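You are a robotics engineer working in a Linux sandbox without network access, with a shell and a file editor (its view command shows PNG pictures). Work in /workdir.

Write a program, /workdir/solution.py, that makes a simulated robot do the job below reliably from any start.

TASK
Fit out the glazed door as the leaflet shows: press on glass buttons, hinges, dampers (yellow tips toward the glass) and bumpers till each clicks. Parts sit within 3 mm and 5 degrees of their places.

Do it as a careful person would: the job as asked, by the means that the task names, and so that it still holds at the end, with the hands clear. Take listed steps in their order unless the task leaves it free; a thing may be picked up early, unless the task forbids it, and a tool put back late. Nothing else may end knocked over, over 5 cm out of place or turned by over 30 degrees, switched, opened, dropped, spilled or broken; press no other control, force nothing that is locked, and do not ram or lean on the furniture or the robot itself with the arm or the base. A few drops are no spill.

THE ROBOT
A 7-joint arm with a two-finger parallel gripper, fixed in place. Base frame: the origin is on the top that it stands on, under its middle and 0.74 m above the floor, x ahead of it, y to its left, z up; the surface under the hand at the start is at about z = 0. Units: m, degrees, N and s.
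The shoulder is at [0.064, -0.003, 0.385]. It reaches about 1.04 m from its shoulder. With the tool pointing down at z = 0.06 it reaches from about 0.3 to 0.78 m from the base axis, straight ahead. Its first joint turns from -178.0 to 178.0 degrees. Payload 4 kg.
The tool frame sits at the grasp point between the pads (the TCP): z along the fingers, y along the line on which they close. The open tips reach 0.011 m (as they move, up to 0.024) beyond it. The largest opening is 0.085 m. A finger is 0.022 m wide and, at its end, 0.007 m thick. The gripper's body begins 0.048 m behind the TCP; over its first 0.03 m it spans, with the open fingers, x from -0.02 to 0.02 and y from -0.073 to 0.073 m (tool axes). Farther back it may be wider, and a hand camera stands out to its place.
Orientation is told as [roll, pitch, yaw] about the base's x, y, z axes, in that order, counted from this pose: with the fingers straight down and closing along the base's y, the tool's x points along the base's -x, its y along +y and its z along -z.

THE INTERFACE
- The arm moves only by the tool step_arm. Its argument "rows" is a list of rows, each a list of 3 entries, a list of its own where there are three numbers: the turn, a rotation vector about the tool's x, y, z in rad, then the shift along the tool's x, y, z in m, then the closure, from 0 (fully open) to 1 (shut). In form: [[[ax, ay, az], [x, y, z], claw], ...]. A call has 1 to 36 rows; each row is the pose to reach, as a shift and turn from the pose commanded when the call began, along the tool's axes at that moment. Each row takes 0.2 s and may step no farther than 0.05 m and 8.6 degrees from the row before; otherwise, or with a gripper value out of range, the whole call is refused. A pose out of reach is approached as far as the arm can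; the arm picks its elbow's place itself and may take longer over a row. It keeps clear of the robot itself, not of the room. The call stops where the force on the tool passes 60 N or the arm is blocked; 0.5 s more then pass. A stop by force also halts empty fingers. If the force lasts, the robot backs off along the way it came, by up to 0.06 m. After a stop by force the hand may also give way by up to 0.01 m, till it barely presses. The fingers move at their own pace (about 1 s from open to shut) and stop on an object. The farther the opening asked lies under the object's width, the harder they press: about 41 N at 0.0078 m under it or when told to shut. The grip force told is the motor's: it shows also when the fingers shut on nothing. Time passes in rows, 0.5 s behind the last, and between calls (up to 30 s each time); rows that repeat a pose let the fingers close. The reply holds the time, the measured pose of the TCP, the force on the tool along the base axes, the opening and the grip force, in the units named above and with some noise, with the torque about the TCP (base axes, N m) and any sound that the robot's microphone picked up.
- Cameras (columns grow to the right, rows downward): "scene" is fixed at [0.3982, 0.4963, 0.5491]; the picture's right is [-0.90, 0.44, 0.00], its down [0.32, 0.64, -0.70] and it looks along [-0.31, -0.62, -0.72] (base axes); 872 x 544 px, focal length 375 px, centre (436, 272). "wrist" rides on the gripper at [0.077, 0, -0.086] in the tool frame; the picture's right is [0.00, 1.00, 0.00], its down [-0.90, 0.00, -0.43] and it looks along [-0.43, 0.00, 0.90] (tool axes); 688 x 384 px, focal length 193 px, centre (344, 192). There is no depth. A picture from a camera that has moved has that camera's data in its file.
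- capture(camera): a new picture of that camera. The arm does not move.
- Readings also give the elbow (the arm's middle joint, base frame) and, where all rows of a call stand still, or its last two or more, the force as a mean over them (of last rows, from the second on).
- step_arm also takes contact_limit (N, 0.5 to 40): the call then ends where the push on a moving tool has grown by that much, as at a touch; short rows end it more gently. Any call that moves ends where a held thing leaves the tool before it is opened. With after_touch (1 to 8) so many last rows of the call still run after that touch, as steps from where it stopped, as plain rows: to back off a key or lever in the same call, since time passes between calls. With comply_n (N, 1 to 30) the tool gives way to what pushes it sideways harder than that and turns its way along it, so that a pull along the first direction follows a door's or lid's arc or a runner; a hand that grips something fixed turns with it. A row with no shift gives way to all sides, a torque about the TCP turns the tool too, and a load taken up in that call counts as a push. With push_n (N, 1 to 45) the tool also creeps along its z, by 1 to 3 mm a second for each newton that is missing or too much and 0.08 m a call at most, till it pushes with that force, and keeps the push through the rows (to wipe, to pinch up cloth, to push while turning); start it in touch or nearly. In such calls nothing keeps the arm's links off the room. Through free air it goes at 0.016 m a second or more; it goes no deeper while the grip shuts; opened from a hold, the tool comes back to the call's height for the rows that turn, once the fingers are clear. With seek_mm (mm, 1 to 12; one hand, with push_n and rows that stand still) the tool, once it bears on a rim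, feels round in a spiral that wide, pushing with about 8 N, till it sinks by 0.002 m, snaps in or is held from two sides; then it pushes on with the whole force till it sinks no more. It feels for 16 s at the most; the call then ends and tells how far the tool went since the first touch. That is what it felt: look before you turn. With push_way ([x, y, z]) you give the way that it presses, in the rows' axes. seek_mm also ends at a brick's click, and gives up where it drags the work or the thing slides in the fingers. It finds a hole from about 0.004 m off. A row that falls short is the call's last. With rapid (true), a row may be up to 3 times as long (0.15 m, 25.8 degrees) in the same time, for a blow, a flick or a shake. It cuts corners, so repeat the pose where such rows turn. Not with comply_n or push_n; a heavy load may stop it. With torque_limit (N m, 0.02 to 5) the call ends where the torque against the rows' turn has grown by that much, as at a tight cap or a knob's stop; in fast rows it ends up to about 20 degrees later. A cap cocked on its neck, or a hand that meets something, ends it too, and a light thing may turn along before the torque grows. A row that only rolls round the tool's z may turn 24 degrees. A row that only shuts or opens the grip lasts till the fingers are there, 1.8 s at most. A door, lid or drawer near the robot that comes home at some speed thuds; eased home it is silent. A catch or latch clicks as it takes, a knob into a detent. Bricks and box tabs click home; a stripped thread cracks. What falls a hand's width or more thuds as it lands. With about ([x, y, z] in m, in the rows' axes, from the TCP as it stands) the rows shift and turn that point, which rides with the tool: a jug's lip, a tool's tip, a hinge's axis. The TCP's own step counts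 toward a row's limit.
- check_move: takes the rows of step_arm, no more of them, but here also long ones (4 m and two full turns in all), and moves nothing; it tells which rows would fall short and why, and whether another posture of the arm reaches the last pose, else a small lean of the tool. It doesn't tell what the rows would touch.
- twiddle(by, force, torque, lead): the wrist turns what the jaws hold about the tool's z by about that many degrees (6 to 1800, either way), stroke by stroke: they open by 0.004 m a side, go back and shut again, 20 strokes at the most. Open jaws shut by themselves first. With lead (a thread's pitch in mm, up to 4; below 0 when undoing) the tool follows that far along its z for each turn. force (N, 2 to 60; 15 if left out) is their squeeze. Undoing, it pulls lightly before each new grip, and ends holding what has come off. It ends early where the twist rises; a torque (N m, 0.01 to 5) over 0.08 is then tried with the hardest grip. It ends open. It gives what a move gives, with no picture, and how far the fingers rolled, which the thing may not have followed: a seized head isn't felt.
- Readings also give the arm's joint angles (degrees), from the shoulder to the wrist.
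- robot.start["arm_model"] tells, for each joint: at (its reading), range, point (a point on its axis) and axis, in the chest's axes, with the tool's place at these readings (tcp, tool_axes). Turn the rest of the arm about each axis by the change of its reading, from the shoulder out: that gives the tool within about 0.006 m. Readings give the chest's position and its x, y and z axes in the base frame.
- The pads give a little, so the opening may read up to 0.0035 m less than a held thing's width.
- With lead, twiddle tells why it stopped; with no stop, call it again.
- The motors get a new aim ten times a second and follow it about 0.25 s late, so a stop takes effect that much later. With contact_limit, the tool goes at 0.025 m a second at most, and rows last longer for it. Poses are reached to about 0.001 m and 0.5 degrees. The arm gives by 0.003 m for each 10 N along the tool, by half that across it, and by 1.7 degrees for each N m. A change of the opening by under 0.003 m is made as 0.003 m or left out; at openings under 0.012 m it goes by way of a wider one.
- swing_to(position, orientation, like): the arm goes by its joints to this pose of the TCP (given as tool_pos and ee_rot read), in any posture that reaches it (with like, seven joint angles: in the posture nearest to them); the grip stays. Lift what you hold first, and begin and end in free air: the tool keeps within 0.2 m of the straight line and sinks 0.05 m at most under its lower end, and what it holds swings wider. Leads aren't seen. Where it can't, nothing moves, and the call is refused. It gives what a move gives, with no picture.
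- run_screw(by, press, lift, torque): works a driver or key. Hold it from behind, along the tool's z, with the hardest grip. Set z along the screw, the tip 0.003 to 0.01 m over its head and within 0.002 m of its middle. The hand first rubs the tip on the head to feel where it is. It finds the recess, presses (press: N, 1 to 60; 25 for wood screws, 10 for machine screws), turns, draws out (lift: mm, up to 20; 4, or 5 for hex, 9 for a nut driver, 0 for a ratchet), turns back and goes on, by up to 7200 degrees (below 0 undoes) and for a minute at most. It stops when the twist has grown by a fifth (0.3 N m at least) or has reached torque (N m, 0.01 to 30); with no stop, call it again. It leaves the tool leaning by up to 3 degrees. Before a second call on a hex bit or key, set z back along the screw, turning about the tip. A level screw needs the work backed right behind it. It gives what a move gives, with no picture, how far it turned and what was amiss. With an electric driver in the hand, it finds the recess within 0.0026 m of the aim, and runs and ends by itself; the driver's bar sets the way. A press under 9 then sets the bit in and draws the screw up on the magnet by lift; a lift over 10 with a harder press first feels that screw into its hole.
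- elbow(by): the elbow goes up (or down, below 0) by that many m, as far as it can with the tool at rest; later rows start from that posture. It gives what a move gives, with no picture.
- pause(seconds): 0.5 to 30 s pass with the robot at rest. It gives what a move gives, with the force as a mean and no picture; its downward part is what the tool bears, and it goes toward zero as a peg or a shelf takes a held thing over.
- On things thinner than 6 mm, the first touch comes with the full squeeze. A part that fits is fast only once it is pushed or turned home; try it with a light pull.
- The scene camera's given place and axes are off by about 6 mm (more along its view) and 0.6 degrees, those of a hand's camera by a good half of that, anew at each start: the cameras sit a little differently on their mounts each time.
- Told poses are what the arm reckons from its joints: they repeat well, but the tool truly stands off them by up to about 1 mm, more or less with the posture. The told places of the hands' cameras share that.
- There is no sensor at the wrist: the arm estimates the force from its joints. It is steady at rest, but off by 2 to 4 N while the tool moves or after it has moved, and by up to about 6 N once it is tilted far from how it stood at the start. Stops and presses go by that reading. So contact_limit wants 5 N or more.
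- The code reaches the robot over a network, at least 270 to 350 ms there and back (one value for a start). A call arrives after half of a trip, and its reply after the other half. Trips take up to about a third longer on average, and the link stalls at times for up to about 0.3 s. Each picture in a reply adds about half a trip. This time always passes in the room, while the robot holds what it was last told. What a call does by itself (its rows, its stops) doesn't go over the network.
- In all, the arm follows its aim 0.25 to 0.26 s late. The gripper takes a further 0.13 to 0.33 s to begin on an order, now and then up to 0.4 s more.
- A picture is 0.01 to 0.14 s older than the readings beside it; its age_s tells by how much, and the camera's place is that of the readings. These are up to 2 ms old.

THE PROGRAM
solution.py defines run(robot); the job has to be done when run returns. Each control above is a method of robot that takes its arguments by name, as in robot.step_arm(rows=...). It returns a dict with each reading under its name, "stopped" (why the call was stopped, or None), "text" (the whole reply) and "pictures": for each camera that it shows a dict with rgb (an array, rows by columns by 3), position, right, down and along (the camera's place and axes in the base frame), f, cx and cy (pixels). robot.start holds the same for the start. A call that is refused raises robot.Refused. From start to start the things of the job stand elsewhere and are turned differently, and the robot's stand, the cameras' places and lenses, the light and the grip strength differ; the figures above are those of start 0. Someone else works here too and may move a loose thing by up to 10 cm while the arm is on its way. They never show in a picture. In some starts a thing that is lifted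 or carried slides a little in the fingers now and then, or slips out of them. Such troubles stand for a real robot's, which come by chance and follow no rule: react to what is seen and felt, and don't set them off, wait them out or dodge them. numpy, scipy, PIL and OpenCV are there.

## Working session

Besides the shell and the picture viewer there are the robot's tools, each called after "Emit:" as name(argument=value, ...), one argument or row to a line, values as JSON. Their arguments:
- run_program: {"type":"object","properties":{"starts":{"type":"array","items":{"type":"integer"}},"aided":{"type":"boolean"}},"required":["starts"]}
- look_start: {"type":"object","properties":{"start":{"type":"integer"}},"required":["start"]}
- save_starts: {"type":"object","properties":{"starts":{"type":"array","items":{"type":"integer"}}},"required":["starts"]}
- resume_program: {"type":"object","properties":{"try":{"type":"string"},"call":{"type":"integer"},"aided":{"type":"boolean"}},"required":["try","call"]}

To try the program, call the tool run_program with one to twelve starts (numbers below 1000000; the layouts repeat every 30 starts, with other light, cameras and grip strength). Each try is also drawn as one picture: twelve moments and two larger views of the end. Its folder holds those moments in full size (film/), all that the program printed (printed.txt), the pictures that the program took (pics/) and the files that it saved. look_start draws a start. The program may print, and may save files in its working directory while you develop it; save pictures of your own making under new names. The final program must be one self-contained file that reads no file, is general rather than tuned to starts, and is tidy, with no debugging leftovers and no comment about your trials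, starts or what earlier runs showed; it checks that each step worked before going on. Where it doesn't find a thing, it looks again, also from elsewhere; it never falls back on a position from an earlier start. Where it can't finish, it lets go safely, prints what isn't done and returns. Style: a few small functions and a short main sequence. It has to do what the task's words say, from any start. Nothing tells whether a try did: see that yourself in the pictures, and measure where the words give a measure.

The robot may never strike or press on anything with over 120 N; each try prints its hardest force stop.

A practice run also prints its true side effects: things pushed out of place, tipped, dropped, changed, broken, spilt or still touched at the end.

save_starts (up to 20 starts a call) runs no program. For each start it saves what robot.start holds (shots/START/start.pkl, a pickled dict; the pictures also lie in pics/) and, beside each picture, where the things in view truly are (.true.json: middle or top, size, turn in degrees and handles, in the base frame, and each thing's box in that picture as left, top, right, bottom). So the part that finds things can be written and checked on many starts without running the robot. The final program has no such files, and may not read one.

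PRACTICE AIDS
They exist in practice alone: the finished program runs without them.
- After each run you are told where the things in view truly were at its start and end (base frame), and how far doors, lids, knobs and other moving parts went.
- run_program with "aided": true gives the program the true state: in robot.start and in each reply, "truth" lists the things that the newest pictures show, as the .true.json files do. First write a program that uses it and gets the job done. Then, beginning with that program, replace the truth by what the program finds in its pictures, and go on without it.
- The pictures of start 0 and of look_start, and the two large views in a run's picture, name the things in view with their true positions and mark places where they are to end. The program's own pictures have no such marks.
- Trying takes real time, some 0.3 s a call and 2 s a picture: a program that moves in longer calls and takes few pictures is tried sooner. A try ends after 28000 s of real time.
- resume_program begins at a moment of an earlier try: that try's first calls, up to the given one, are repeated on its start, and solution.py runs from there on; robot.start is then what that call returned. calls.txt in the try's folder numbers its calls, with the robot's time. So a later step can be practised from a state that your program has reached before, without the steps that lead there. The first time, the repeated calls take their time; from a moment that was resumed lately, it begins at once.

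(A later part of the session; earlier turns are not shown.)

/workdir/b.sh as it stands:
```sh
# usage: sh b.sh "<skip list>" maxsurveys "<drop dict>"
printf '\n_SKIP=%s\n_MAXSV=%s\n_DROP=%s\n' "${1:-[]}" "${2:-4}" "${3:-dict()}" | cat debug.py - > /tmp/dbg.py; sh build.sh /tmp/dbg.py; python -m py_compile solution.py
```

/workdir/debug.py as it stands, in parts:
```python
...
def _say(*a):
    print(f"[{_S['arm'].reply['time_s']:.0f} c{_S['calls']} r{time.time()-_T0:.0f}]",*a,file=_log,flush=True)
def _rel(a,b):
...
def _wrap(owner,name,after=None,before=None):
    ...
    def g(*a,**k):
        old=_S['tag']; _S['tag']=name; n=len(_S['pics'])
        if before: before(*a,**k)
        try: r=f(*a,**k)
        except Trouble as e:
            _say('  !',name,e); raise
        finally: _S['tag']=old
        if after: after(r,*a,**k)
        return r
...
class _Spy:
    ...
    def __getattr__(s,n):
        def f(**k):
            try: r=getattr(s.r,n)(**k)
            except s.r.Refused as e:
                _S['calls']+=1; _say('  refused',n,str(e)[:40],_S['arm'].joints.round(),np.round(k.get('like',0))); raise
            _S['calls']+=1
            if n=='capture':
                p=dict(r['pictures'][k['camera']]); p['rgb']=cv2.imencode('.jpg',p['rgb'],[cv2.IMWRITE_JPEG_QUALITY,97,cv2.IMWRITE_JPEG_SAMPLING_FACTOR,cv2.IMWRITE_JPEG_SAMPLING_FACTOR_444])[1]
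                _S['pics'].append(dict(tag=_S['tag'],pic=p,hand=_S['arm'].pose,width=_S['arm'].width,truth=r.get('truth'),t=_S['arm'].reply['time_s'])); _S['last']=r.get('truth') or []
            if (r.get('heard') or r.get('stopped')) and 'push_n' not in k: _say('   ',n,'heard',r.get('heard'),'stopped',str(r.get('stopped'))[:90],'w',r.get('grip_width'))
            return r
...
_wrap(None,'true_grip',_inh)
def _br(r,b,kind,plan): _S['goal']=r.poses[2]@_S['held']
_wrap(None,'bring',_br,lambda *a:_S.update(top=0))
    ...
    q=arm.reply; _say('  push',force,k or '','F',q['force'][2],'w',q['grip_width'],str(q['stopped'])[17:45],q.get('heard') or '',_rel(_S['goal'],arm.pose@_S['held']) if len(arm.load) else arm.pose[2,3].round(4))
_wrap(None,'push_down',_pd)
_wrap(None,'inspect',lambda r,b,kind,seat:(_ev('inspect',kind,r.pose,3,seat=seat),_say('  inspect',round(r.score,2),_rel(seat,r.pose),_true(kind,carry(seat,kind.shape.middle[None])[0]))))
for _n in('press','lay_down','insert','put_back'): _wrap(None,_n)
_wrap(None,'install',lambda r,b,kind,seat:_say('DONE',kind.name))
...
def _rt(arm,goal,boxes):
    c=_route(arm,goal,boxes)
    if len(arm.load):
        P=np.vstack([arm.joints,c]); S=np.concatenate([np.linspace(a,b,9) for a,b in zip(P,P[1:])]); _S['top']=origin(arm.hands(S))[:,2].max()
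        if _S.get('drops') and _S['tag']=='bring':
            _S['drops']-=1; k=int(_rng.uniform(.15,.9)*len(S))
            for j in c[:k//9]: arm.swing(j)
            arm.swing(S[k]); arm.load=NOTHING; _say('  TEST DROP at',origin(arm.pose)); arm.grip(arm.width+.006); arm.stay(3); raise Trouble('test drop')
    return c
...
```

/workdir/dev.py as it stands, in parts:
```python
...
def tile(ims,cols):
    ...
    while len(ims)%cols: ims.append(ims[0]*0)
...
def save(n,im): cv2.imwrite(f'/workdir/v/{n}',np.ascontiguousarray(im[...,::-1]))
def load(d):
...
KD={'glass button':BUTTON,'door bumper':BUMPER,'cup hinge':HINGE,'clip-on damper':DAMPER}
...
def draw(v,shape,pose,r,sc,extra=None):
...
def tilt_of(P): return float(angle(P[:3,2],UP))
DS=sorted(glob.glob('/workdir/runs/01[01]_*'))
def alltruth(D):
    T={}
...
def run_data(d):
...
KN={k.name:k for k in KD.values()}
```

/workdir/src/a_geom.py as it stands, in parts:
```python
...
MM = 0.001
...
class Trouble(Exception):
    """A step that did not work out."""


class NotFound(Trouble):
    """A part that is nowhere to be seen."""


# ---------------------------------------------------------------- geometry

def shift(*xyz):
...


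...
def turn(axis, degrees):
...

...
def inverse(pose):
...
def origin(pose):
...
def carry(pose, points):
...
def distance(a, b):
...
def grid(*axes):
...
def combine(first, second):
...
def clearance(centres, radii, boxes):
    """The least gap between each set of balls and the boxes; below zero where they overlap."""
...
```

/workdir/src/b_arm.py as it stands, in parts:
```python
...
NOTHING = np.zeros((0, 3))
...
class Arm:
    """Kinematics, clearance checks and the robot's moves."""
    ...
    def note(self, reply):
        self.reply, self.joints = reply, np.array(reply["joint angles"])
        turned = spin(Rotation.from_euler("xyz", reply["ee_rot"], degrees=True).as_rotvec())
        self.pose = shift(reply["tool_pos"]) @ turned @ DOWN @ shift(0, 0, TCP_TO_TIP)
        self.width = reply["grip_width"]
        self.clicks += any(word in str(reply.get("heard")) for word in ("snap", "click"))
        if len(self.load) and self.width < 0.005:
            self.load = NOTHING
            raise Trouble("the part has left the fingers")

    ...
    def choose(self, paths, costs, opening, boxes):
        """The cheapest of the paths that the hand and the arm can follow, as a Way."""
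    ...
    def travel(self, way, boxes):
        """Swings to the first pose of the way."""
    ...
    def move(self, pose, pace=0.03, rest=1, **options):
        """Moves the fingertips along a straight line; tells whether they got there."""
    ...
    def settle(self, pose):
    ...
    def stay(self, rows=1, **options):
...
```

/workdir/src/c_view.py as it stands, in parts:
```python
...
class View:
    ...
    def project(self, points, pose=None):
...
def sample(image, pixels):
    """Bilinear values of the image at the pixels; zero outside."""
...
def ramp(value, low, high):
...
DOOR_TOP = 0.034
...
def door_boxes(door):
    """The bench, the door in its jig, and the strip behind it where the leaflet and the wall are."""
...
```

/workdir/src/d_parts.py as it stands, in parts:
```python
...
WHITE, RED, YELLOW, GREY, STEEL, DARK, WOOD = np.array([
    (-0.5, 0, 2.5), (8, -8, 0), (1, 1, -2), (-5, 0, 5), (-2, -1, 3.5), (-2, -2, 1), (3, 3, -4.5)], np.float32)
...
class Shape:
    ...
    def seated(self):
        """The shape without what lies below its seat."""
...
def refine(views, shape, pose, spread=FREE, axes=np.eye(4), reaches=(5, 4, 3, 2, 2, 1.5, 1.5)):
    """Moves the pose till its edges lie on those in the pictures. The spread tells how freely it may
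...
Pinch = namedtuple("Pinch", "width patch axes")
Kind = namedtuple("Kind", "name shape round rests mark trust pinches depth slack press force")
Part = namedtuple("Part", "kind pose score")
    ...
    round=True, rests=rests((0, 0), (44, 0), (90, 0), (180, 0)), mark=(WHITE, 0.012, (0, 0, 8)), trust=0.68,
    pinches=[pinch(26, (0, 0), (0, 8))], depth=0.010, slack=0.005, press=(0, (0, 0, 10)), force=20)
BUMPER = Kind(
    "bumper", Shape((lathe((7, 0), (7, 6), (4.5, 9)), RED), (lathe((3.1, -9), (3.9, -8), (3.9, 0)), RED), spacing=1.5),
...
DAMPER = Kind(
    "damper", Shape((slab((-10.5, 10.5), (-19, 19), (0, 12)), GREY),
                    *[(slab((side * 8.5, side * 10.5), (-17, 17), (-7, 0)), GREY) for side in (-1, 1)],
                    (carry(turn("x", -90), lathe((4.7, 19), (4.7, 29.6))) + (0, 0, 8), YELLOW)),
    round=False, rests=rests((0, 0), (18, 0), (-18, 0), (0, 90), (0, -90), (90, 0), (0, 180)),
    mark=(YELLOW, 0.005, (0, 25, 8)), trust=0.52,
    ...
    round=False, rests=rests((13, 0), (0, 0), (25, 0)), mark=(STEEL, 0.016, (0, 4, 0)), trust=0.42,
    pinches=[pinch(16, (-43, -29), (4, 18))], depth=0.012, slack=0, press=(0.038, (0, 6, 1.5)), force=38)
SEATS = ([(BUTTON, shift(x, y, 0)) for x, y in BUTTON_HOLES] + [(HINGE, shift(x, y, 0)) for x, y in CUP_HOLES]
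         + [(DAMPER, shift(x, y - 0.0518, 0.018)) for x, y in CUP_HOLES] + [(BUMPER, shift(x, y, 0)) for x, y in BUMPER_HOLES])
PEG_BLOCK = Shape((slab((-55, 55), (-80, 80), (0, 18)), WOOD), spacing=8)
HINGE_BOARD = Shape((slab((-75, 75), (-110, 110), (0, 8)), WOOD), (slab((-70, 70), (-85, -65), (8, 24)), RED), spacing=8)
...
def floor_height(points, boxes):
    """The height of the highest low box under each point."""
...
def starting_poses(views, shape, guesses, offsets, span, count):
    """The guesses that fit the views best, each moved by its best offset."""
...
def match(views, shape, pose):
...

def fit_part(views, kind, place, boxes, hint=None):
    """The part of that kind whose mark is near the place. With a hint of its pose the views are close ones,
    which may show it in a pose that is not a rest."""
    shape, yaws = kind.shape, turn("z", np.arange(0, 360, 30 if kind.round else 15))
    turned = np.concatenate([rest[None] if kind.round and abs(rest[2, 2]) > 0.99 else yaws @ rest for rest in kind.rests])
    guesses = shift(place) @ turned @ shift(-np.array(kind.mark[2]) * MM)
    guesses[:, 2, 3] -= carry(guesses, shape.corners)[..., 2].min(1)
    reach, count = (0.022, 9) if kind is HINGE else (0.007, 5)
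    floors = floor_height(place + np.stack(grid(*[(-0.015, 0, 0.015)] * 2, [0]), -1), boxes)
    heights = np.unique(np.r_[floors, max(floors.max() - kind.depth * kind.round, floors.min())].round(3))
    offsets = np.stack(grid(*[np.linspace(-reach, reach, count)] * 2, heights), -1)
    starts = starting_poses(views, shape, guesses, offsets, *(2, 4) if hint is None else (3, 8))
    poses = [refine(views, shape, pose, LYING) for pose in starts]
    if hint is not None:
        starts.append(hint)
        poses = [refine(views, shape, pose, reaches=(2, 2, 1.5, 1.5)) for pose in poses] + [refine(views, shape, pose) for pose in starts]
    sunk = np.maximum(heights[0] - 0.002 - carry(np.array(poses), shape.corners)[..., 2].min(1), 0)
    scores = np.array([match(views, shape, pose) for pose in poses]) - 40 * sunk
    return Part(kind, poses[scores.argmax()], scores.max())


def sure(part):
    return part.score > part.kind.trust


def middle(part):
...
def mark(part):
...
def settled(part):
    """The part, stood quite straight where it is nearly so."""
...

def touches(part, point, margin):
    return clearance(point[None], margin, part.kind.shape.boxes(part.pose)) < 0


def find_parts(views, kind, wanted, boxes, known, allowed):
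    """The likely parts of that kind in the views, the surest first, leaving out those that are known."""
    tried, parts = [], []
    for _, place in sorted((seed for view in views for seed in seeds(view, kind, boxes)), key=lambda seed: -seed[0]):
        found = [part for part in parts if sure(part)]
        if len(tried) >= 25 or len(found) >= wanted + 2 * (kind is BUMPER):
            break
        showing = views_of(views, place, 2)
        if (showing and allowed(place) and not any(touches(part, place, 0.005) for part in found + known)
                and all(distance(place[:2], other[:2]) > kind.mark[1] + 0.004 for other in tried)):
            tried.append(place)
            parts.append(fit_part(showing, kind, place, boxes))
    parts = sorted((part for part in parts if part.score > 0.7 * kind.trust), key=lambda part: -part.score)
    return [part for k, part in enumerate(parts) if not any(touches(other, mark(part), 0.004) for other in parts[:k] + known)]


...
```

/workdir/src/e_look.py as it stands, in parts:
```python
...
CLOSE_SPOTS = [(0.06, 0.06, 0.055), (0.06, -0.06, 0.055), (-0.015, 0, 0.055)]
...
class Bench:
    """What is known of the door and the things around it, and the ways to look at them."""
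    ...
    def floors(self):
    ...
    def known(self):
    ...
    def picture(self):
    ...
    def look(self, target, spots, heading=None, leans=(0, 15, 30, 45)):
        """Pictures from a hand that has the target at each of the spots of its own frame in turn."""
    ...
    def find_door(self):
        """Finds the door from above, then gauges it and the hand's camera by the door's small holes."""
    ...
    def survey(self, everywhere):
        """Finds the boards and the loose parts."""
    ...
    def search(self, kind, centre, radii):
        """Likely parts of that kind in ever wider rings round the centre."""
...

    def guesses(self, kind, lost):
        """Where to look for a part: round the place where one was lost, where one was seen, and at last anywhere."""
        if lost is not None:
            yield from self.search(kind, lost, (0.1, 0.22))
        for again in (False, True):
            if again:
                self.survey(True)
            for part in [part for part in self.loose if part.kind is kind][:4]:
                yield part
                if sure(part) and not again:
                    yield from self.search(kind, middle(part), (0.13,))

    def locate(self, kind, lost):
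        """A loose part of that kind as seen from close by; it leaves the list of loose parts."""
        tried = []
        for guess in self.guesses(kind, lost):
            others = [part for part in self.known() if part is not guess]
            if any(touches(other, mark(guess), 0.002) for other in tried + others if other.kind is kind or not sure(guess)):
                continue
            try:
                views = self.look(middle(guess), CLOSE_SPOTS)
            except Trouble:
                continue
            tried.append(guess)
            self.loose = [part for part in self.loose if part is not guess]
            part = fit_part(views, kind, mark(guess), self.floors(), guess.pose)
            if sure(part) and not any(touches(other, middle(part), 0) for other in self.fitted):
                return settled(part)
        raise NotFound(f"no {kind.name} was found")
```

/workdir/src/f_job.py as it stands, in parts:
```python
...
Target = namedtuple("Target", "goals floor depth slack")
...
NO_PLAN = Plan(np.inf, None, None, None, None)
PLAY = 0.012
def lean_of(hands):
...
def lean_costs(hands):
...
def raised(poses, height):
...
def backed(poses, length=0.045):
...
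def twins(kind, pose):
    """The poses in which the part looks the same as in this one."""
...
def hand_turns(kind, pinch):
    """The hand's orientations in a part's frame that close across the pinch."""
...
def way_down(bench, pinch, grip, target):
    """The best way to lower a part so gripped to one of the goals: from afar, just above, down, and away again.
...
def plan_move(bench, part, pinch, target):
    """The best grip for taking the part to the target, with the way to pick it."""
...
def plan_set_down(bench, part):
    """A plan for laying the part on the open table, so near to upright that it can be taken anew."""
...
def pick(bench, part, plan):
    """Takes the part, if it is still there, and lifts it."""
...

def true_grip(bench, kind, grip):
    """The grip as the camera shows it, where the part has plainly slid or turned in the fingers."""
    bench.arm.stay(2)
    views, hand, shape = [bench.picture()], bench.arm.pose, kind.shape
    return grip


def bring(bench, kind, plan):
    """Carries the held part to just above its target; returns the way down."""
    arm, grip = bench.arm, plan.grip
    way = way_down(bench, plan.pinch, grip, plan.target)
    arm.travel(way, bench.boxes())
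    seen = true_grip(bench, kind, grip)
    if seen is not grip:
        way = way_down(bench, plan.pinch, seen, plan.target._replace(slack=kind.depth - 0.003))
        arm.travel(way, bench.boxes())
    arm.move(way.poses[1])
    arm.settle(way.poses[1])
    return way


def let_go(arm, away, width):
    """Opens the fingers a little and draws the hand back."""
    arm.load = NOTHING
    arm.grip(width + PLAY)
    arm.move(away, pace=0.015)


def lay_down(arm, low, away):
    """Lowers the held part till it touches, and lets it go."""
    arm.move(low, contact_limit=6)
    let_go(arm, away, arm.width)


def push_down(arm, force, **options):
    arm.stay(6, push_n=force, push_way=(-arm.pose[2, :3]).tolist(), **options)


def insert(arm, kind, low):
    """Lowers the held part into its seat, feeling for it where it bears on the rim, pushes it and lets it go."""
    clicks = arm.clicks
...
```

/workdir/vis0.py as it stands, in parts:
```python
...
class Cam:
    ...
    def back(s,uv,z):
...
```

Emit:
run_program(
  starts=[4,9],
  aided=true,
)

```text
start 4: the program ran to its end; ended at 709 s after 377 calls; force stops 0; side effects: none; picture: runs/024_start4/film.png
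truly, at the start (base frame, m): glass button middle [0.198, -0.369, 0.018], turned 168.0 degrees; glass button middle [0.414, -0.377, 0.01], turned 51.0 degrees; glass button middle [0.354, -0.532, 0.01], turned 11.0 degrees; glass button middle [0.391, -0.324, 0.008], turned -114.0 degrees; cup hinge middle [0.223, 0.283, 0.023], turned -91.0 degrees; cup hinge middle [0.221, 0.205, 0.023], turned -91.0 degrees; clip-on damper middle [0.386, 0.228, 0.014], turned -12.0 degrees; clip-on damper middle [0.524, 0.239, 0.01], turned 110.0 degrees; door bumper middle [0.469, -0.524, 0.007], turned 65.0 degrees; door bumper middle [0.071, -0.35, 0.007], turned -52.0 degrees; leaflet middle [0.663, -0.124, 0.133], turned -88.0 degrees; glazed door middle [0.36, -0.1, 0.025], turned -90.0 degrees
truly, at the end (base frame, m): glass button middle [0.198, -0.369, 0.018], turned 168.0 degrees; glass button middle [0.315, -0.24, 0.034], turned 35.0 degrees; glass button middle [0.405, -0.24, 0.034], turned 8.0 degrees; glass button middle [0.405, 0.04, 0.034], turned -155.0 degrees; cup hinge middle [0.223, 0.283, 0.023], turned -91.0 degrees; cup hinge middle [0.221, 0.205, 0.023], turned -91.0 degrees; clip-on damper middle [0.386, 0.228, 0.014], turned -12.0 degrees; clip-on damper middle [0.524, 0.239, 0.01], turned 110.0 degrees; door bumper middle [0.469, -0.524, 0.007], turned 65.0 degrees; door bumper middle [0.071, -0.35, 0.007], turned -52.0 degrees; hinge board middle [0.263, 0.243, 0.012], turned -91.0 degrees; glazed door middle [0.36, -0.1, 0.025], turned -90.0 degrees
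Trying again: the glass button cannot be gripped where it lies.
Stopped: survey budget. Not fitted: glass button, hinge, hinge, damper, damper, bumper, bumper.
fitted 3 clicks 3 real 389

start 9: the program ran to its end; ended at 1338 s after 731 calls; force stops 0; side effects: none; picture: runs/024_start9/film.png
truly, at the start (base frame, m): glass button middle [0.421, -0.363, 0.01], turned 74.0 degrees; glass button middle [0.387, -0.575, 0.01], turned 79.0 degrees; glass button middle [0.072, -0.408, 0.01], turned -74.0 degrees; glass button middle [0.476, -0.49, 0.01], turned 14.0 degrees; cup hinge middle [0.148, 0.344, 0.013], turned 64.0 degrees; cup hinge middle [0.34, 0.245, 0.019], turned 86.0 degrees; clip-on damper middle [0.524, 0.2, 0.01], turned -8.0 degrees; clip-on damper middle [0.434, 0.185, 0.01], turned 149.0 degrees; door bumper middle [0.323, -0.354, 0.007], turned -118.0 degrees; door bumper middle [0.164, -0.491, 0.007], turned -174.0 degrees; peg block middle [0.285, -0.425, 0.009], turned -90.0 degrees; glazed door middle [0.36, -0.1, 0.025], turned -90.0 degrees
truly, at the end (base frame, m): glass button middle [0.404, 0.04, 0.034], turned 119.0 degrees; glass button middle [0.315, -0.241, 0.034], turned 78.0 degrees; glass button middle [0.314, 0.039, 0.034], turned 15.0 degrees; glass button middle [0.405, -0.24, 0.034], turned 18.0 degrees; cup hinge middle [0.211, -0.216, 0.037], turned -90.0 degrees; cup hinge middle [0.21, 0.014, 0.037], turned -90.0 degrees; clip-on damper middle [0.198, -0.216, 0.054], turned -90.0 degrees; clip-on damper middle [0.186, 0.014, 0.054], turned 90.0 degrees; door bumper middle [0.323, -0.354, 0.007], turned -118.0 degrees; door bumper middle [0.164, -0.491, 0.007], turned -174.0 degrees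; leaflet middle [0.661, -0.135, 0.133], turned -88.0 degrees; glazed door middle [0.359, -0.1, 0.025], turned -90.0 degrees; peg block middle [0.285, -0.425, 0.009], turned -90.0 degrees; tub of wood filler middle [0.645, -0.7, 0.034], turned -77.0 degrees
Trying again: the damper did not click.
Trying again: the damper did not click.
Stopped: no damper was found. Not fitted: damper, bumper, bumper.
fitted 7 clicks 7 real 603
```

```bash
cd /workdir; cat runs/024_start4/log.txt | cut -c1-200 | sed -n '2p;18,60p'; echo; cat runs/024_start9/log.txt | cut -c1-200 | sed -n '2,200p' | grep -v "plan seat" | tail -62
```

```text
[139 c77 r78] survey [('button', 388, -323, 0.87), ('button', 354, -531, 0.87), ('button', 414, -376, 0.86), ('button', 199, -367, 0.73), ('damper', 523, 240, 0.61), ('damper', 386, -322, 0.54), ('dam
[328 c168 r215]   push 20  F 21.6 w 0.0261  snap [-0.  -0.7 -1.5  0.  -0.1  0. ]
[332 c170 r216] DONE glass button
[345 c180 r222] seen glass button [ 0.198 -0.369  0.025] tilt 178 score 0.64 err [0.4 0.3 6.9] true tilt 0 yaw 168.0
[353 c186 r225]   scan 2
[364 c193 r232] seen glass button [ 0.343 -0.302  0.02 ] tilt 24 score 0.41 err [-47.6  22.1  11.8] true tilt 44 yaw -114.0
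[374 c200 r237] seen glass button [ 0.316 -0.301  0.015] tilt 77 score 0.35 err [  0.6 -61.  -18.8] true tilt 0 yaw 34.0
[528 c290 r322] survey [('button', 391, -323, 0.81), ('button', 262, 184, 0.64), ('button', 199, -368, 0.63), ('damper', 523, 240, 0.68), ('hinge', 221, 205, 0.62), ('hinge', 223, 284, 0.55), ('bumper
[568 c297 r333] seen glass button [ 0.391 -0.323  0.007] tilt 42 score 0.75 err [-0.1  1.  -0.5] true tilt 44 yaw -114.0
[568 c297 r335]   plan seat 1.7 leans 12 35 grip [0.  8.2 5.4]
[604 c317 r348]   held w 0.0255 top 0.089  err [-2.1 -0.6 -1. ] true tilt 3 yaw -156.0 my tilt 0
[612 c322 r351]   push 6  F 5.1 w 0.0255   [-0.6 -0.4  7.3  0.  -0.   0.4]
[619 c323 r355]   push 14 {'seek_mm': 4} F 0.8 w 0.0255  it sank and bears again, or  [-0.1  2.3 -1.2  0.1 -0.2  0.6]
[621 c324 r356]   push 20  F 19.3 w 0.0255   [-0.2  2.3 -1.4  0.5 -0.3  0.6]
[645 c338 r364]   inspect 0.74 [-0.3 -0.7  1.   0.7  0.9  0.1] err [ 0.9  0.6 -1.8] true tilt 0 yaw -155.0
[658 c345 r369]   push 20  F 20.4 w 0.0  snap 0.0437
[660 c347 r370] DONE glass button
[672 c355 r376] seen glass button [0.262 0.188 0.017] tilt 20 score 0.46 err [-143.1  147.9  -17. ] true tilt 0 yaw -155.0
[690 c366 r382] seen glass button [ 0.198 -0.368  0.025] tilt 178 score 0.65 err [-0.   0.9  7.1] true tilt 0 yaw 168.0
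[709 c377 r389] seen glass button [0.264 0.223 0.017] tilt 36 score 0.43 err [-141.3  182.8  -17.4] true tilt 0 yaw -155.0
[709 c377 r389]   ! locate survey budget
[709 c377 r389]   ! install survey budget

[361 c193 r168]   push 20  F 19.0 w 0.0  snap 0.0435
[364 c195 r169] DONE glass button
[374 c203 r175] seen glass button [ 0.421 -0.362  0.009] tilt 3 score 0.89 err [-0.4  0.9 -0.7] true tilt 0 yaw 74.0
[396 c217 r184]   held w 0.0257 top 0.091  err [-0.5  0.4 -0.9] true tilt 0 yaw 119.0 my tilt 0
[404 c222 r188]   push 6  F 1.2 w 0.0257   [ 0.5 -0.7  3.4 -0.2  0.  -0.5]
[406 c223 r190]   push 20  F 21.1 w 0.0257  snap [ 0.2 -0.8 -1.5 -0.1  0.  -0.5]
[409 c225 r191] DONE glass button
[429 c237 r199] seen glass button [ 0.072 -0.408  0.009] tilt 3 score 0.87 err [-0.4  0.  -1.1] true tilt 0 yaw -74.0
[462 c253 r213]   held w 0.0257 top 0.092  err [-1.2  0.  -1.4] true tilt 0 yaw 15.0 my tilt 0
[470 c258 r216]   push 6  F 0.4 w 0.0257   [ 0.2 -0.2  5.8 -0.1 -0.2 -0. ]
[479 c259 r222]   push 14 {'seek_mm': 4} F 0.8 w 0.0257  it sank and bears again, or snap [ 1.3  0.7 -1.3 -0.7 -0.1  0.1]
[482 c261 r223] DONE glass button
[503 c273 r233] seen hinge [0.146 0.343 0.012] tilt 8 score 0.54 err [-1.5 -1.2 -0.9] true tilt 6 yaw 64.0
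[531 c288 r245]   held w 0.0159 top 0.095  err [ 0.4  0.4 -0.4] true tilt 1 yaw -90.0 my tilt 0
[539 c293 r249]   push 6  F 4.5 w 0.0159   [-1.1  0.   9.6  0.3  0.3 -0.1]
[542 c294 r251]   push 14 {'seek_mm': 4} F 2.3 w 0.0159  it sank and bears again, or  [-0.7 -0.3 -0.5 -1.7  0.1 -0.4]
[544 c295 r252]   push 38  F 22.5 w 0.0159  snap [-1.2  0.1 -9.8 -2.3  0.1 -0.3]
[548 c297 r254] DONE hinge
[566 c309 r262] seen hinge [0.338 0.245 0.018] tilt 14 score 0.47 err [-2.4  0.1 -1. ] true tilt 13 yaw 86.0
[598 c326 r275]   held w 0.0159 top 0.095  err [ 0.8  0.8 -1.7] true tilt 1 yaw -90.0 my tilt 0
[604 c330 r277]   push 6  F 3.6 w 0.0159   [-0.3  0.1 10.9  0.  -0.1  0.2]
[607 c331 r280]   push 14 {'seek_mm': 4} F 3.6 w 0.0159  it sank and bears again, or  [-0.6  0.2  0.6  0.1  0.4  0.2]
[609 c332 r281]   push 38  F 32.4 w 0.0159  snap [-0.8  0.  -6.7 -0.5  0.4  0.2]
[613 c334 r282] DONE hinge
[633 c346 r291] seen damper [0.524 0.2   0.009] tilt 6 score 0.66 err [-0.2  0.2 -1. ] true tilt 0 yaw -8.0
[660 c361 r302]   held w 0.0224 top 0.103  err [ 0.5  0.3 -0.7] true tilt 0 yaw -90.0 my tilt 0
[667 c366 r305]   push 6  F 1.3 w 0.0224   [-0.2 -0.5  3.2 -0.1  0.3  0. ]
[669 c367 r306]   push 20  F 20.1 w 0.0224   [-0.2 -0.4 -0.6 -0.3 -0.   0. ]
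[684 c377 r313]   inspect 0.59 [ 0.1 -1.1 -1.3  0.2 -5.3 -1.1] err [ 0.  -0.1  0.2] true tilt 0 yaw -90.0
[697 c384 r316]   push 20  F 20.1 w 0.0  snap 0.067
[699 c386 r317] DONE damper
[720 c398 r326] seen damper [0.402 0.192 0.009] tilt 91 score 0.11 err [-48.5 -70.6  -0.8] true tilt 0 yaw 147.0
[729 c404 r330]   scan 2
[740 c411 r338] seen damper [0.449 0.263 0.009] tilt 2 score 0.71 err [-1.7 -0.2 -1.3] true tilt 0 yaw 147.0
[782 c433 r354]   held w 0.0224 top 0.101  err [ 1.9 -0.1  2.2] true tilt 2 yaw -90.0 my tilt 0
[789 c438 r359]   push 6  F 5.6 w 0.0224   [ 0.4 -0.2  4.1 -0.1 -0.1 -0.2]
[799 c439 r365]   push 14 {'seek_mm': 4} F 0.2 w 0.0224  it sank and bears again, or  [ 1.8 -0.5  2.7 -1.   0.6  0.3]
[801 c440 r366]   push 20  F 18.1 w 0.0224   [ 1.8 -0.7  2.7 -1.1  0.3  0.4]
[820 c452 r373]   inspect 0.66 [ 2.  -2.8 -0.4 -0.7 -3.6  0. ] err [1.8 1.9 0.2] true tilt 0 yaw -90.0
[834 c458 r377]   push 20  F 19.2 w 0.0   0.0688
[848 c468 r382]   inspect 0.64 [ 2.  -2.3 -0.2 -1.4 -3.2  0.3] err [1.8 1.9 0.2] true tilt 0 yaw -90.0
[860 c475 r385]   push 36.666666666666664  F 37.1 w 0.0   0.0687
[882 c488 r393]   scan 3
[910 c504 r404]   scan 5
[942 c514 r430] seen damper [0.181 0.012 0.054] tilt 7 score 0.53 err [-11.5  -0.7   0.3] true tilt 0 yaw -90.0
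[942 c514 r436]   plan table tilt 0 w 0.022 3.8 leans 27 25 grip [ 0.  10.7 -2.8]
[974 c529 r448]   held w 0.0227 top 0.103  err [  3.1 -11.1   1. ] true tilt 3 yaw 21.0 my tilt 0
[995 c544 r458] seen damper [0.338 0.421 0.008] tilt 1 score 0.59 err [ 1.9 -9.5 -1.8] true tilt 0 yaw 21.0
[1029 c563 r470]   held w 0.0224 top 0.101  err [ 9.9  0.7 -1.8] true tilt 0 yaw 90.0 my tilt 0
[1036 c568 r473]   push 6  F 0.9 w 0.0224   [ 0.7  0.1  1.7 -0.1 -0.   0.4]
[1038 c569 r474]   push 20  F 19.5 w 0.0224   [ 0.6  0.7 -2.3 -0.3 -0.   0.4]
[1053 c579 r480]   inspect 0.56 [ 0.9  0.2 -0.2 -0.7 -2.  -0.4] err [8.8 0.9 0.2] true tilt 0 yaw 90.0
[1064 c586 r484]   push 20  F 19.4 w 0.0   0.0687
[1078 c596 r491]   inspect 0.55 [ 0.9 -0.1 -0.3  0.6 -2.2  0.1] err [8.8 0.9 0.2] true tilt 0 yaw 90.0
[1086 c600 r494]   push 36.666666666666664  F 36.6 w 0.0   0.0684
[1104 c610 r501]   scan 2
[1128 c622 r511]   scan 4
[1142 c628 r521]   scan 2
[1152 c634 r527]   scan 2
[1337 c731 r603] survey [('bumper', 163, -491, 0.63), ('bumper', 322, -353, 0.54)]
[1337 c731 r603]   ! locate no damper was found
[1337 c731 r603]   ! install no damper was found
```

```bash
cd /workdir; cat runs/024_start4/log.txt | cut -c1-200 | sed -n '3,9p'; cat > show.py <<'EOF'
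from dev import *
# show.py run:t[,t..] ...   draws the events nearest to these times
ims=[]
for a in sys.argv[1:]:
    d,ts=a.split(':'); D=run_data(d)
    for T in map(float,ts.split(',')):
        e=min([e for e in D['ev'] if e['what'] in('seen','near','held','inspect')],key=lambda e:abs(e['t']-T)); k=KN[e['kind']]
        r={'hinge':100,'damper':52}.get(e['kind'],36)
        ims+=[draw(D['view'](n),k.shape,e.get('new',e['pose']),r,130/r,f"{d[-7:]} {e['what']} {e['t']:.0f}") for n in e['pics']]
save('a.png',tile(ims,6 if len(ims)>9 else 3))
EOF
python show.py 024_start4:150,345,568 024_start9:942,995,740
```

```text
[170 c84 r86] seen glass button [ 0.391 -0.323  0.008] tilt 42 score 0.81 err [-0.1  0.7 -0.4] true tilt 44 yaw -114.0
[170 c84 r92]   plan seat inf
[203 c87 r158]   scan 1
[221 c99 r166]   scan 4
[236 c106 r176] seen glass button [ 0.178 -0.221  0.027] tilt 8 score 0.4 err [-20.4 148.2   8.8] true tilt 0 yaw 168.0
[249 c116 r182] seen glass button [ 0.354 -0.531  0.009] tilt 4 score 0.88 err [ 0.   0.5 -0.9] true tilt 0 yaw 11.0
[249 c116 r182]   plan seat 0.4 leans 0 0 grip [ 0.   0.  -0.5]
```

View /workdir/v/a.png

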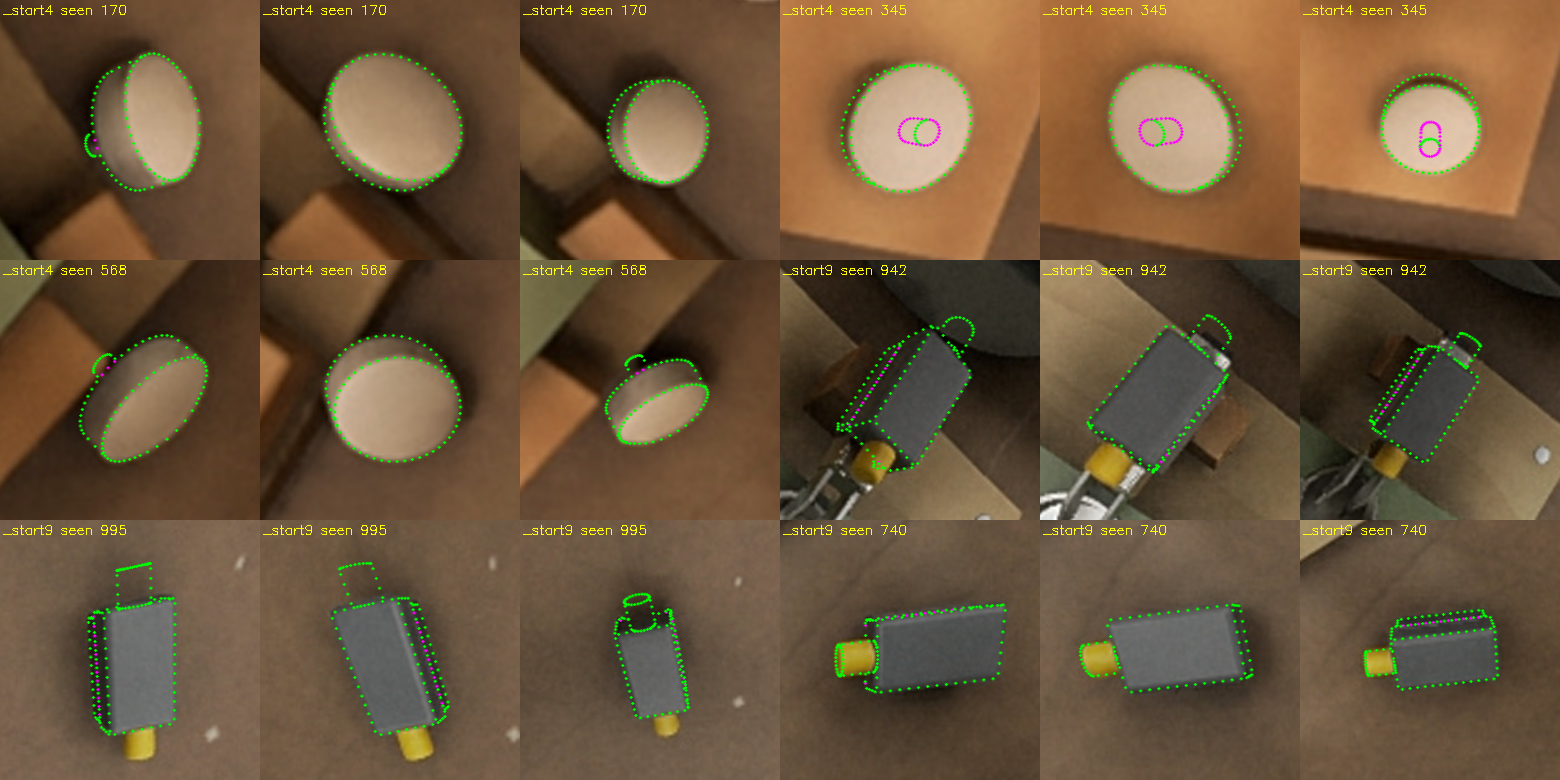

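```bash
cd /workdir; python - <<'EOF'
s=open('src/d_parts.py').read()
a=s.index('    sunk = np.maximum(heights[0]'); b=s.index('def sure(part)')
s=s[:a]+'''    return max((Part(kind, pose, rate(views, kind, pose, boxes)) for pose in poses), key=lambda part: part.score)


'''+s[b:]
s=s.replace('''def fit_part(views''','''def tip_shown(views, pose):
    """How plainly a damper in this pose is yellower at its tip than on its body, from zero to one."""
    points = carry(pose, np.array([(0, 25, 8), (0, 0, 6)]) * MM)
    steps = [-np.diff(sample(view.tone, view.project(points)) @ YELLOW)[0] for view in views]
    return ramp(np.sort(steps)[-2:].mean(), 0.5, 1.4)


def rate(views, kind, pose, boxes):
    """How well a part in this pose explains the views, less what speaks against it; an upright peg may be in a hole."""
    corners = kind.shape.corners
    solid = corners[corners[:, 2] >= 0] if kind.round and pose[2, 2] > 0.97 else corners
    sunk = max(0, -clearance(carry(pose, solid), 0.0025, boxes) - 0.005)
    return match(views, kind.shape, pose) * (0.5 + 0.5 * tip_shown(views, pose) if kind is DAMPER else 1) - 40 * sunk


def fit_part(views''')
s=s.replace("sunk = max(0, -clearance(carry(pose, solid), 0.0025, boxes) - 0.005)","sunk = max(0, -clearance(carry(pose, solid), 0, boxes) - 0.0025)")
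s=s.replace('''def touches(part, point, margin):
    return clearance(point[None], margin, part.kind.shape.boxes(part.pose)) < 0
''','''def touches(part, points, margin):
    return clearance(np.reshape(points, (-1, 3)), margin, part.kind.shape.boxes(part.pose)) < 0


def overlaps(part, others):
    return any(touches(other, [mark(part), middle(part)], 0.002) for other in others)
''')
s=s.replace("if not any(touches(other, mark(part), 0.004) for other in parts[:k] + known)]","if not overlaps(part, parts[:k] + known)]")
s=s.replace("press force\")","press glides\")").replace("force=20)\nBUMPER","glides=[0])\nBUMPER").replace("force=20)\nDAMPER","glides=[0])\nDAMPER").replace("force=20)\nHINGE","glides=[0, 0.003, -0.003, 0.006, -0.006])\nHINGE").replace("force=38)","glides=[0])")
open('src/d_parts.py','w').write(s)

s=open('src/e_look.py').read()
a=s.index('    def guesses')
s=s[:a]+'''    def guesses(self, kind):
        """Where to look for a part: where one was last seen, round about there, and at last anywhere."""
        for part in [part for part in self.loose if part.kind is kind][:4]:
            if sure(part) or not overlaps(part, self.known()):
                yield part
            if sure(part):
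                yield from self.search(kind, middle(part), (0.12, 0.24))
        yield None
        self.survey(True)
        yield from [part for part in self.loose if part.kind is kind and (sure(part) or not overlaps(part, self.known()))][:4]
        yield None

    def examine(self, guess):
        """The part as seen from close by; the guess leaves the list of loose parts."""
        try:
            views = self.look(middle(guess), CLOSE_SPOTS)
        except Trouble:
            return guess._replace(score=0)
        self.loose = [part for part in self.loose if part is not guess]
        return fit_part(views, guess.kind, mark(guess), self.floors(), guess.pose)

    def locate(self, kind):
        """A loose part of that kind: the first that is plainly one, else the likeliest."""
        seen = []
        for guess in self.guesses(kind):
            if guess is not None and not overlaps(guess, seen):
                seen.append(self.examine(guess))
            best = max((part for part in seen if not overlaps(part, self.fitted)), key=lambda part: part.score, default=None)
            if best is not None and best.score > kind.trust * (0.72 if guess is None else 1):
                self.loose = [part for part in self.loose if not overlaps(part, [best])]
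                return settled(best)
        raise Trouble(f"no {kind.name} was found")

    def remember(self, part):
        self.loose.insert(0, part._replace(score=1))
'''
open('src/e_look.py','w').write(s)
s=open('src/a_geom.py').read()
s=s.replace('''

class NotFound(Trouble):
    """A part that is nowhere to be seen."""
''','')
open('src/a_geom.py','w').write(s)

s=open('src/f_job.py').read()
a=s.index('def true_grip')
s=s[:a]+'''def true_grip(bench, kind, grip):
    """The grip as the camera shows it, where the part has plainly slid or turned in the fingers."""
    bench.arm.stay(2)
    views, hand, shape = [bench.picture()], bench.arm.pose, kind.shape
    return grip


def bring(bench, kind, plan):
    """Carries the held part to its target; returns the way down and the grip."""
    way = way_down(bench, plan.pinch, plan.grip, plan.target)
    bench.arm.travel(way, bench.boxes())
    grip = true_grip(bench, kind, plan.grip)
    if grip is not plan.grip:
        way = way_down(bench, plan.pinch, grip, plan.target._replace(slack=kind.depth - 0.003))
        bench.arm.travel(way, bench.boxes())
    return way, grip


def let_go(arm, away, width):
    """Opens the fingers a little and draws the hand back."""
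    arm.load = NOTHING
    arm.grip(width + PLAY)
    arm.move(away, pace=0.015)


def lower(arm, high, low):
    """Goes to the high pose, then gently down to the low one or till something is touched."""
    arm.move(high)
    arm.settle(high)
    arm.move(low, pace=0.002, contact_limit=6)


def push_down(arm, force, **options):
    arm.stay(5, push_n=force, push_way=(-arm.pose[2, :3]).tolist(), **options)


def push_home(arm):
    """Pushes down ever harder; tells whether it clicked."""
    clicks = arm.clicks
    for force in (22, 32, 42):
        if arm.clicks == clicks:
            push_down(arm, force)
    return arm.clicks > clicks


def insert(arm, kind, seat, way, grip):
    """Lowers the held part into its seat, feeling for it where it bears on the rim, pushes it and lets it go.
    Tells whether it clicked."""
    def on_rim():
        return (arm.pose @ inverse(grip))[2, 3] - seat[2, 3] > kind.depth - 0.0025 and arm.clicks == clicks

    clicks, (far, high, low, _) = arm.clicks, way.poses
    for glide in kind.glides:
        lower(arm, *shift(seat[:3, 1] * glide) @ np.array([high, low]))
        if on_rim():
            push_down(arm, 14, seek_mm=5)
        if arm.clicks > clicks or not on_rim() and (push_home(arm) or len(kind.glides) == 1):
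            let_go(arm, raised(backed(arm.pose), 0.003), arm.width)
            return arm.clicks > clicks
        arm.move(raised(arm.pose, kind.depth + 0.003))
    arm.move(far)
    raise Trouble(f"the {kind.name} did not go in")


def inspect(bench, kind, seat):
    """The part that is at or near the seat."""
    views, shape = bench.look(origin(seat @ shift(kind.shape.middle)), CLOSE_SPOTS), kind.shape.seated()
    offsets = np.stack(grid(*[np.arange(-4, 5) * 2 * MM] * 2, np.arange(0, 5) * 2 * MM), -1)
    pose = refine(views, shape, starting_poses(views, shape, [seat], offsets, 2, 1)[0], (0.01, 0.01, 0.01, 0.1, 0.1, 0.1))
    return Part(kind, pose, match(views, shape, pose))


def press(bench, kind, seat):
    """Presses a part that sits loose in its seat with the fingertips; tells whether it clicked."""
    arm, part, (opening, point) = bench.arm, inspect(bench, kind, seat), kind.press
    if part.score < 0.6 * kind.trust or distance(origin(part.pose)[:2], origin(seat)[:2]) > 0.0035:
        return False
    hands = combine(twins(kind, part.pose) @ shift(np.array(point) * MM), hand_turns(kind, kind.pinches[0]))
    hands = hands[lean_of(hands) < 65]
    above = raised(hands @ shift(0.011 * np.clip(hands[:, 2, 0] / 0.15, -1, 1), 0, 0), 0.005)
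    way = arm.choose(np.stack([backed(above), above], 1), 2 * lean_costs(hands), opening, bench.boxes())
    arm.travel(way, bench.boxes() + kind.shape.boxes(part.pose))
    arm.grip(opening)
    clicks = arm.clicks
    lower(arm, way.poses[1], raised(way.poses[1], -0.005))
    clicked = arm.clicks > clicks or push_home(arm)
    arm.move(way.poses[1])
    arm.move(way.poses[0])
    return clicked


def put_back(bench, plan):
    """Lays the held part back where it was taken from."""
    near, grasp, lifted, _ = plan.pick.poses
    bench.arm.travel(plan.pick._replace(poses=plan.pick.poses[::-1]), bench.boxes())
    lower(bench.arm, lifted, grasp)
    let_go(bench.arm, near, bench.arm.width)


# ---------------------------------------------------------------- the job

def attempt(bench, part, seat):
    """Takes the part to its seat, or to a better place for that. Returns None when it has clicked, else its new pose."""
    arm, kind = bench.arm, part.kind
    target = Target(twins(kind, seat), bench.door[2, 3], kind.depth, kind.slack)
    plan = plan_move(bench, part, kind.pinches[0], target)
    plan = plan_set_down(bench, part) if plan is NO_PLAN else plan
    pick(bench, part, plan)
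    try:
        way, grip = bring(bench, kind, plan)
        if plan.target is target:
            return None if insert(arm, kind, seat, way, grip) or press(bench, kind, seat) else seat
        lower(arm, *way.poses[1:3])
        let_go(arm, way.poses[3], arm.width)
        return way.poses[2] @ inverse(grip)
    except Trouble:
        if len(arm.load):
            put_back(bench, plan)
        raise


def install(bench, kind, seat):
    """Fits one part of that kind at the seat, starting over after each mishap."""
    for _ in range(10):
        part = bench.locate(kind)
        try:
            pose = attempt(bench, part, seat)
        except Dropped:
            print(f"The {kind.name} has left the fingers; looking for it.")
            pose = shift(*bench.arm.pose[:2, 3], floor_height(origin(bench.arm.pose), bench.floors()) + kind.depth)
        except Trouble as trouble:
            print(f"Trying again: {trouble}.")
            pose = part.pose
        if pose is None:
            bench.fitted.append(Part(kind, seat, 1))
            return
        bench.remember(part._replace(pose=pose))
    raise Trouble(f"a {kind.name} could not be fitted")


def run(robot):
    bench = Bench(Arm(robot))
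    try:
        bench.find_door()
        bench.survey(False)
        for kind, seat in SEATS:
            install(bench, kind, bench.door @ seat)
    except Trouble as trouble:
        print(f"Stopped: {trouble}. Not fitted: {', '.join(kind.name for kind, _ in SEATS[len(bench.fitted):])}.")
'''
open('src/f_job.py','w').write(s)
s=open('src/a_geom.py').read()
s=s.replace('''    """A step that did not work out."""
''','''    """A step that did not work out."""


class Dropped(Trouble):
    """A part that has left the fingers."""
''')
open('src/a_geom.py','w').write(s)
s=open('src/b_arm.py').read()
s=s.replace('raise Trouble("the part has left the fingers")','raise Dropped("the part has left the fingers")')
open('src/b_arm.py','w').write(s)
s=open('debug.py').read()
s=s.replace("raise NotFound(","raise Trouble(").replace("raise Trouble('test drop')","raise Dropped('test drop')").replace("('press','lay_down','insert','put_back')","('press','insert','put_back','attempt')").replace("_S['goal']=r.poses[2]@_S['held']","_S['goal']=r[0].poses[2]@_S['held']; _S['goal'][2,3]=plan.target.goals[0,2,3]")
s=s.replace("_wrap(None,'push_down',_pd)","_wrap(None,'push_down',_pd)\n_wrap(None,'lower',lambda r,arm,h,l:_say('  lowered',_rel(_S['goal'],arm.pose@_S['held']) if len(arm.load) else '',str(arm.reply['stopped'])[:30]))")
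s=s.replace("if (r.get('heard') or r.get('stopped')) and 'push_n' not in k:","if (r.get('heard') or r.get('stopped') and _S['tag']!='lower') and 'push_n' not in k:")
s=s.replace("        except Trouble as e:\n            _say('  !',name,e); raise","        except Trouble as e:\n            if not hasattr(e,'said'): e.said=1; _say('  !',name,e)\n            raise")
open('debug.py','w').write(s)
EOF
cat > evalfit.py <<'EOF'
from dev import *
# refits all close looks that have a true part near; prints the wrong ones
NM={'glass button':'glass button','bumper':'door bumper','hinge':'cup hinge','damper':'clip-on damper'}
def cases(runs,old=True):
    for d in (DS if old else []):
        D=load(d); T=alltruth(D); boxes=door_boxes(D['door'])
        for t in T:
            if t['name'] in('peg block','hinge board'): boxes+=(PEG_BLOCK if 'peg' in t['name'] else HINGE_BOARD).boxes(shift(*t['centre'][:2],D['door'][2,3]-DOOR_TOP)@turn('z',t['yaw']))
        F={(dd,tuple(t['centre'])):p for dd,t,p,*_ in pickle.load(open('fits.pkl','rb'))}
        for t,views in D['groups']:
            if (d,tuple(t['centre'])) in F:
                k=KD[t['name']]; p=shift(.002,-.002,0)@F[d,tuple(t['centre'])]; yield d[-7:],0,k,views,mark(Part(k,p,1)),boxes,shift(mark(Part(k,p,1))),t
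    for d in runs:
        D=run_data(d); sv=[e for e in D['ev'] if e['what']=='survey'][0]
        for e in D['ev']:
            if e['what']=='seen':
                k=KN[e['kind']]; T=[t for n in e['pics'] for t in D['pics'][n]['truth'] or [] if t['name']==NM[k.name] and distance(t['centre'][:2],e['place'][:2])<{'hinge':.07,'damper':.04}.get(k.name,.016)]
                yield d,e['t'],k,[D['view'](n) for n in e['pics']],e['place'],e.get('boxes') or door_boxes(D['door'])+sv['boards'],e.get('hint',e['pose']),min(T,key=lambda t:distance(t['centre'],e['place'])) if T else None
if __name__=='__main__':
    R={}; ims=[]
    for d,T,k,views,place,boxes,hint,t in cases(sys.argv[2:],sys.argv[1]=='1'):
        p=fit_part(views,k,place,boxes,hint)
        if t is None: R.setdefault((k.name,'false'),[]).append(p.score); continue
        err=(middle(p)-t['centre'])*1e3; dt=tilt_of(p.pose)-t['tilt']; bad=np.linalg.norm(err[:2])>2.5 or abs(err[2]+1)>2.5 or abs(dt)>8
        R.setdefault((k.name,'bad' if bad else 'good'),[]).append(p.score)
        if bad or p.score<k.trust:
            print(d,T,k.name,'err',err.round(1),'tilt',round(tilt_of(p.pose)),t['tilt'],'score',round(p.score,2),'BAD'*int(bad)); r={'hinge':100,'damper':52}.get(k.name,36)
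            if bad: ims+=[draw(v,k.shape,p.pose,r,130/r,f"{d[-7:]} {T:.0f}") for v in views[:3]]
    for key in sorted(R): v=np.sort(R[key]); print(key,len(v),v[:6].round(2),np.median(v).round(2),v[-4:].round(2))
    if ims: save('a.png',tile(ims[:24],6))
EOF
time python evalfit.py 1 018_start1 019_start1 019_start4 024_start4 024_start9
```

```text
start35 0 glass button err [ 0.9  0.3 -9.6] tilt 1 180 score 0.86 BAD
start30 0 damper err [ 0.9 -0.2 -0.7] tilt 9 0 score 0.64 BAD
start36 0 bumper err [ 3.1  1.3 -4.6] tilt 57 180 score 0.5 BAD
start45 0 glass button err [ 0.   0.  -0.8] tilt 1 0 score 0.27 
start53 0 damper err [-1.9 -2.1 -1.8] tilt 4 0 score 0.65 BAD
start58 0 glass button err [-0.2 -0.2 -9. ] tilt 0 180 score 0.85 BAD
start58 0 glass button err [ 0.3  0.3 -9.3] tilt 3 180 score 0.85 BAD
018_start1 638.3 glass button err [-0.3  0.1 -0.5] tilt 30 43 score 0.67 BAD
018_start1 1905.6 glass button err [-0.8  0.1  0. ] tilt 43 44 score 0.55 
018_start1 2417.8 glass button err [-0.9  0.4 -0.3] tilt 44 44 score 0.53 
019_start1 461.2 damper err [-2.3  0.4 -0.3] tilt 13 0 score 0.59 BAD
024_start9 941.5 damper err [-11.6  -0.6   0.2] tilt 6 0 score 0.28 BAD
024_start9 994.6 damper err [ 1.8 -9.4 -1.5] tilt 2 0 score 0.37 BAD
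('bumper', 'bad') 1 [0.5] 0.5 [0.5]
('bumper', 'good') 27 [0.57 0.57 0.58 0.59 0.6  0.61] 0.64 [0.67 0.67 0.67 0.67]
('damper', 'bad') 5 [0.28 0.37 0.59 0.64 0.65] 0.59 [0.37 0.59 0.64 0.65]
('damper', 'false') 2 [0.06 0.07] 0.06 [0.06 0.07]
('damper', 'good') 32 [0.53 0.55 0.57 0.57 0.57 0.59] 0.64 [0.7  0.7  0.71 0.72]
('glass button', 'bad') 4 [0.67 0.85 0.85 0.86] 0.85 [0.67 0.85 0.85 0.86]
('glass button', 'false') 29 [0.11 0.31 0.32 0.39 0.44 0.45] 0.49 [0.52 0.52 0.53 0.53]
('glass button', 'good') 69 [0.27 0.53 0.55 0.75 0.75 0.77] 0.87 [0.89 0.89 0.89 0.9 ]
('hinge', 'good') 34 [0.44 0.46 0.46 0.47 0.48 0.48] 0.52 [0.57 0.57 0.58 0.59]
real	2m48.103s
user	2m46.317s
sys	0m1.667s
```

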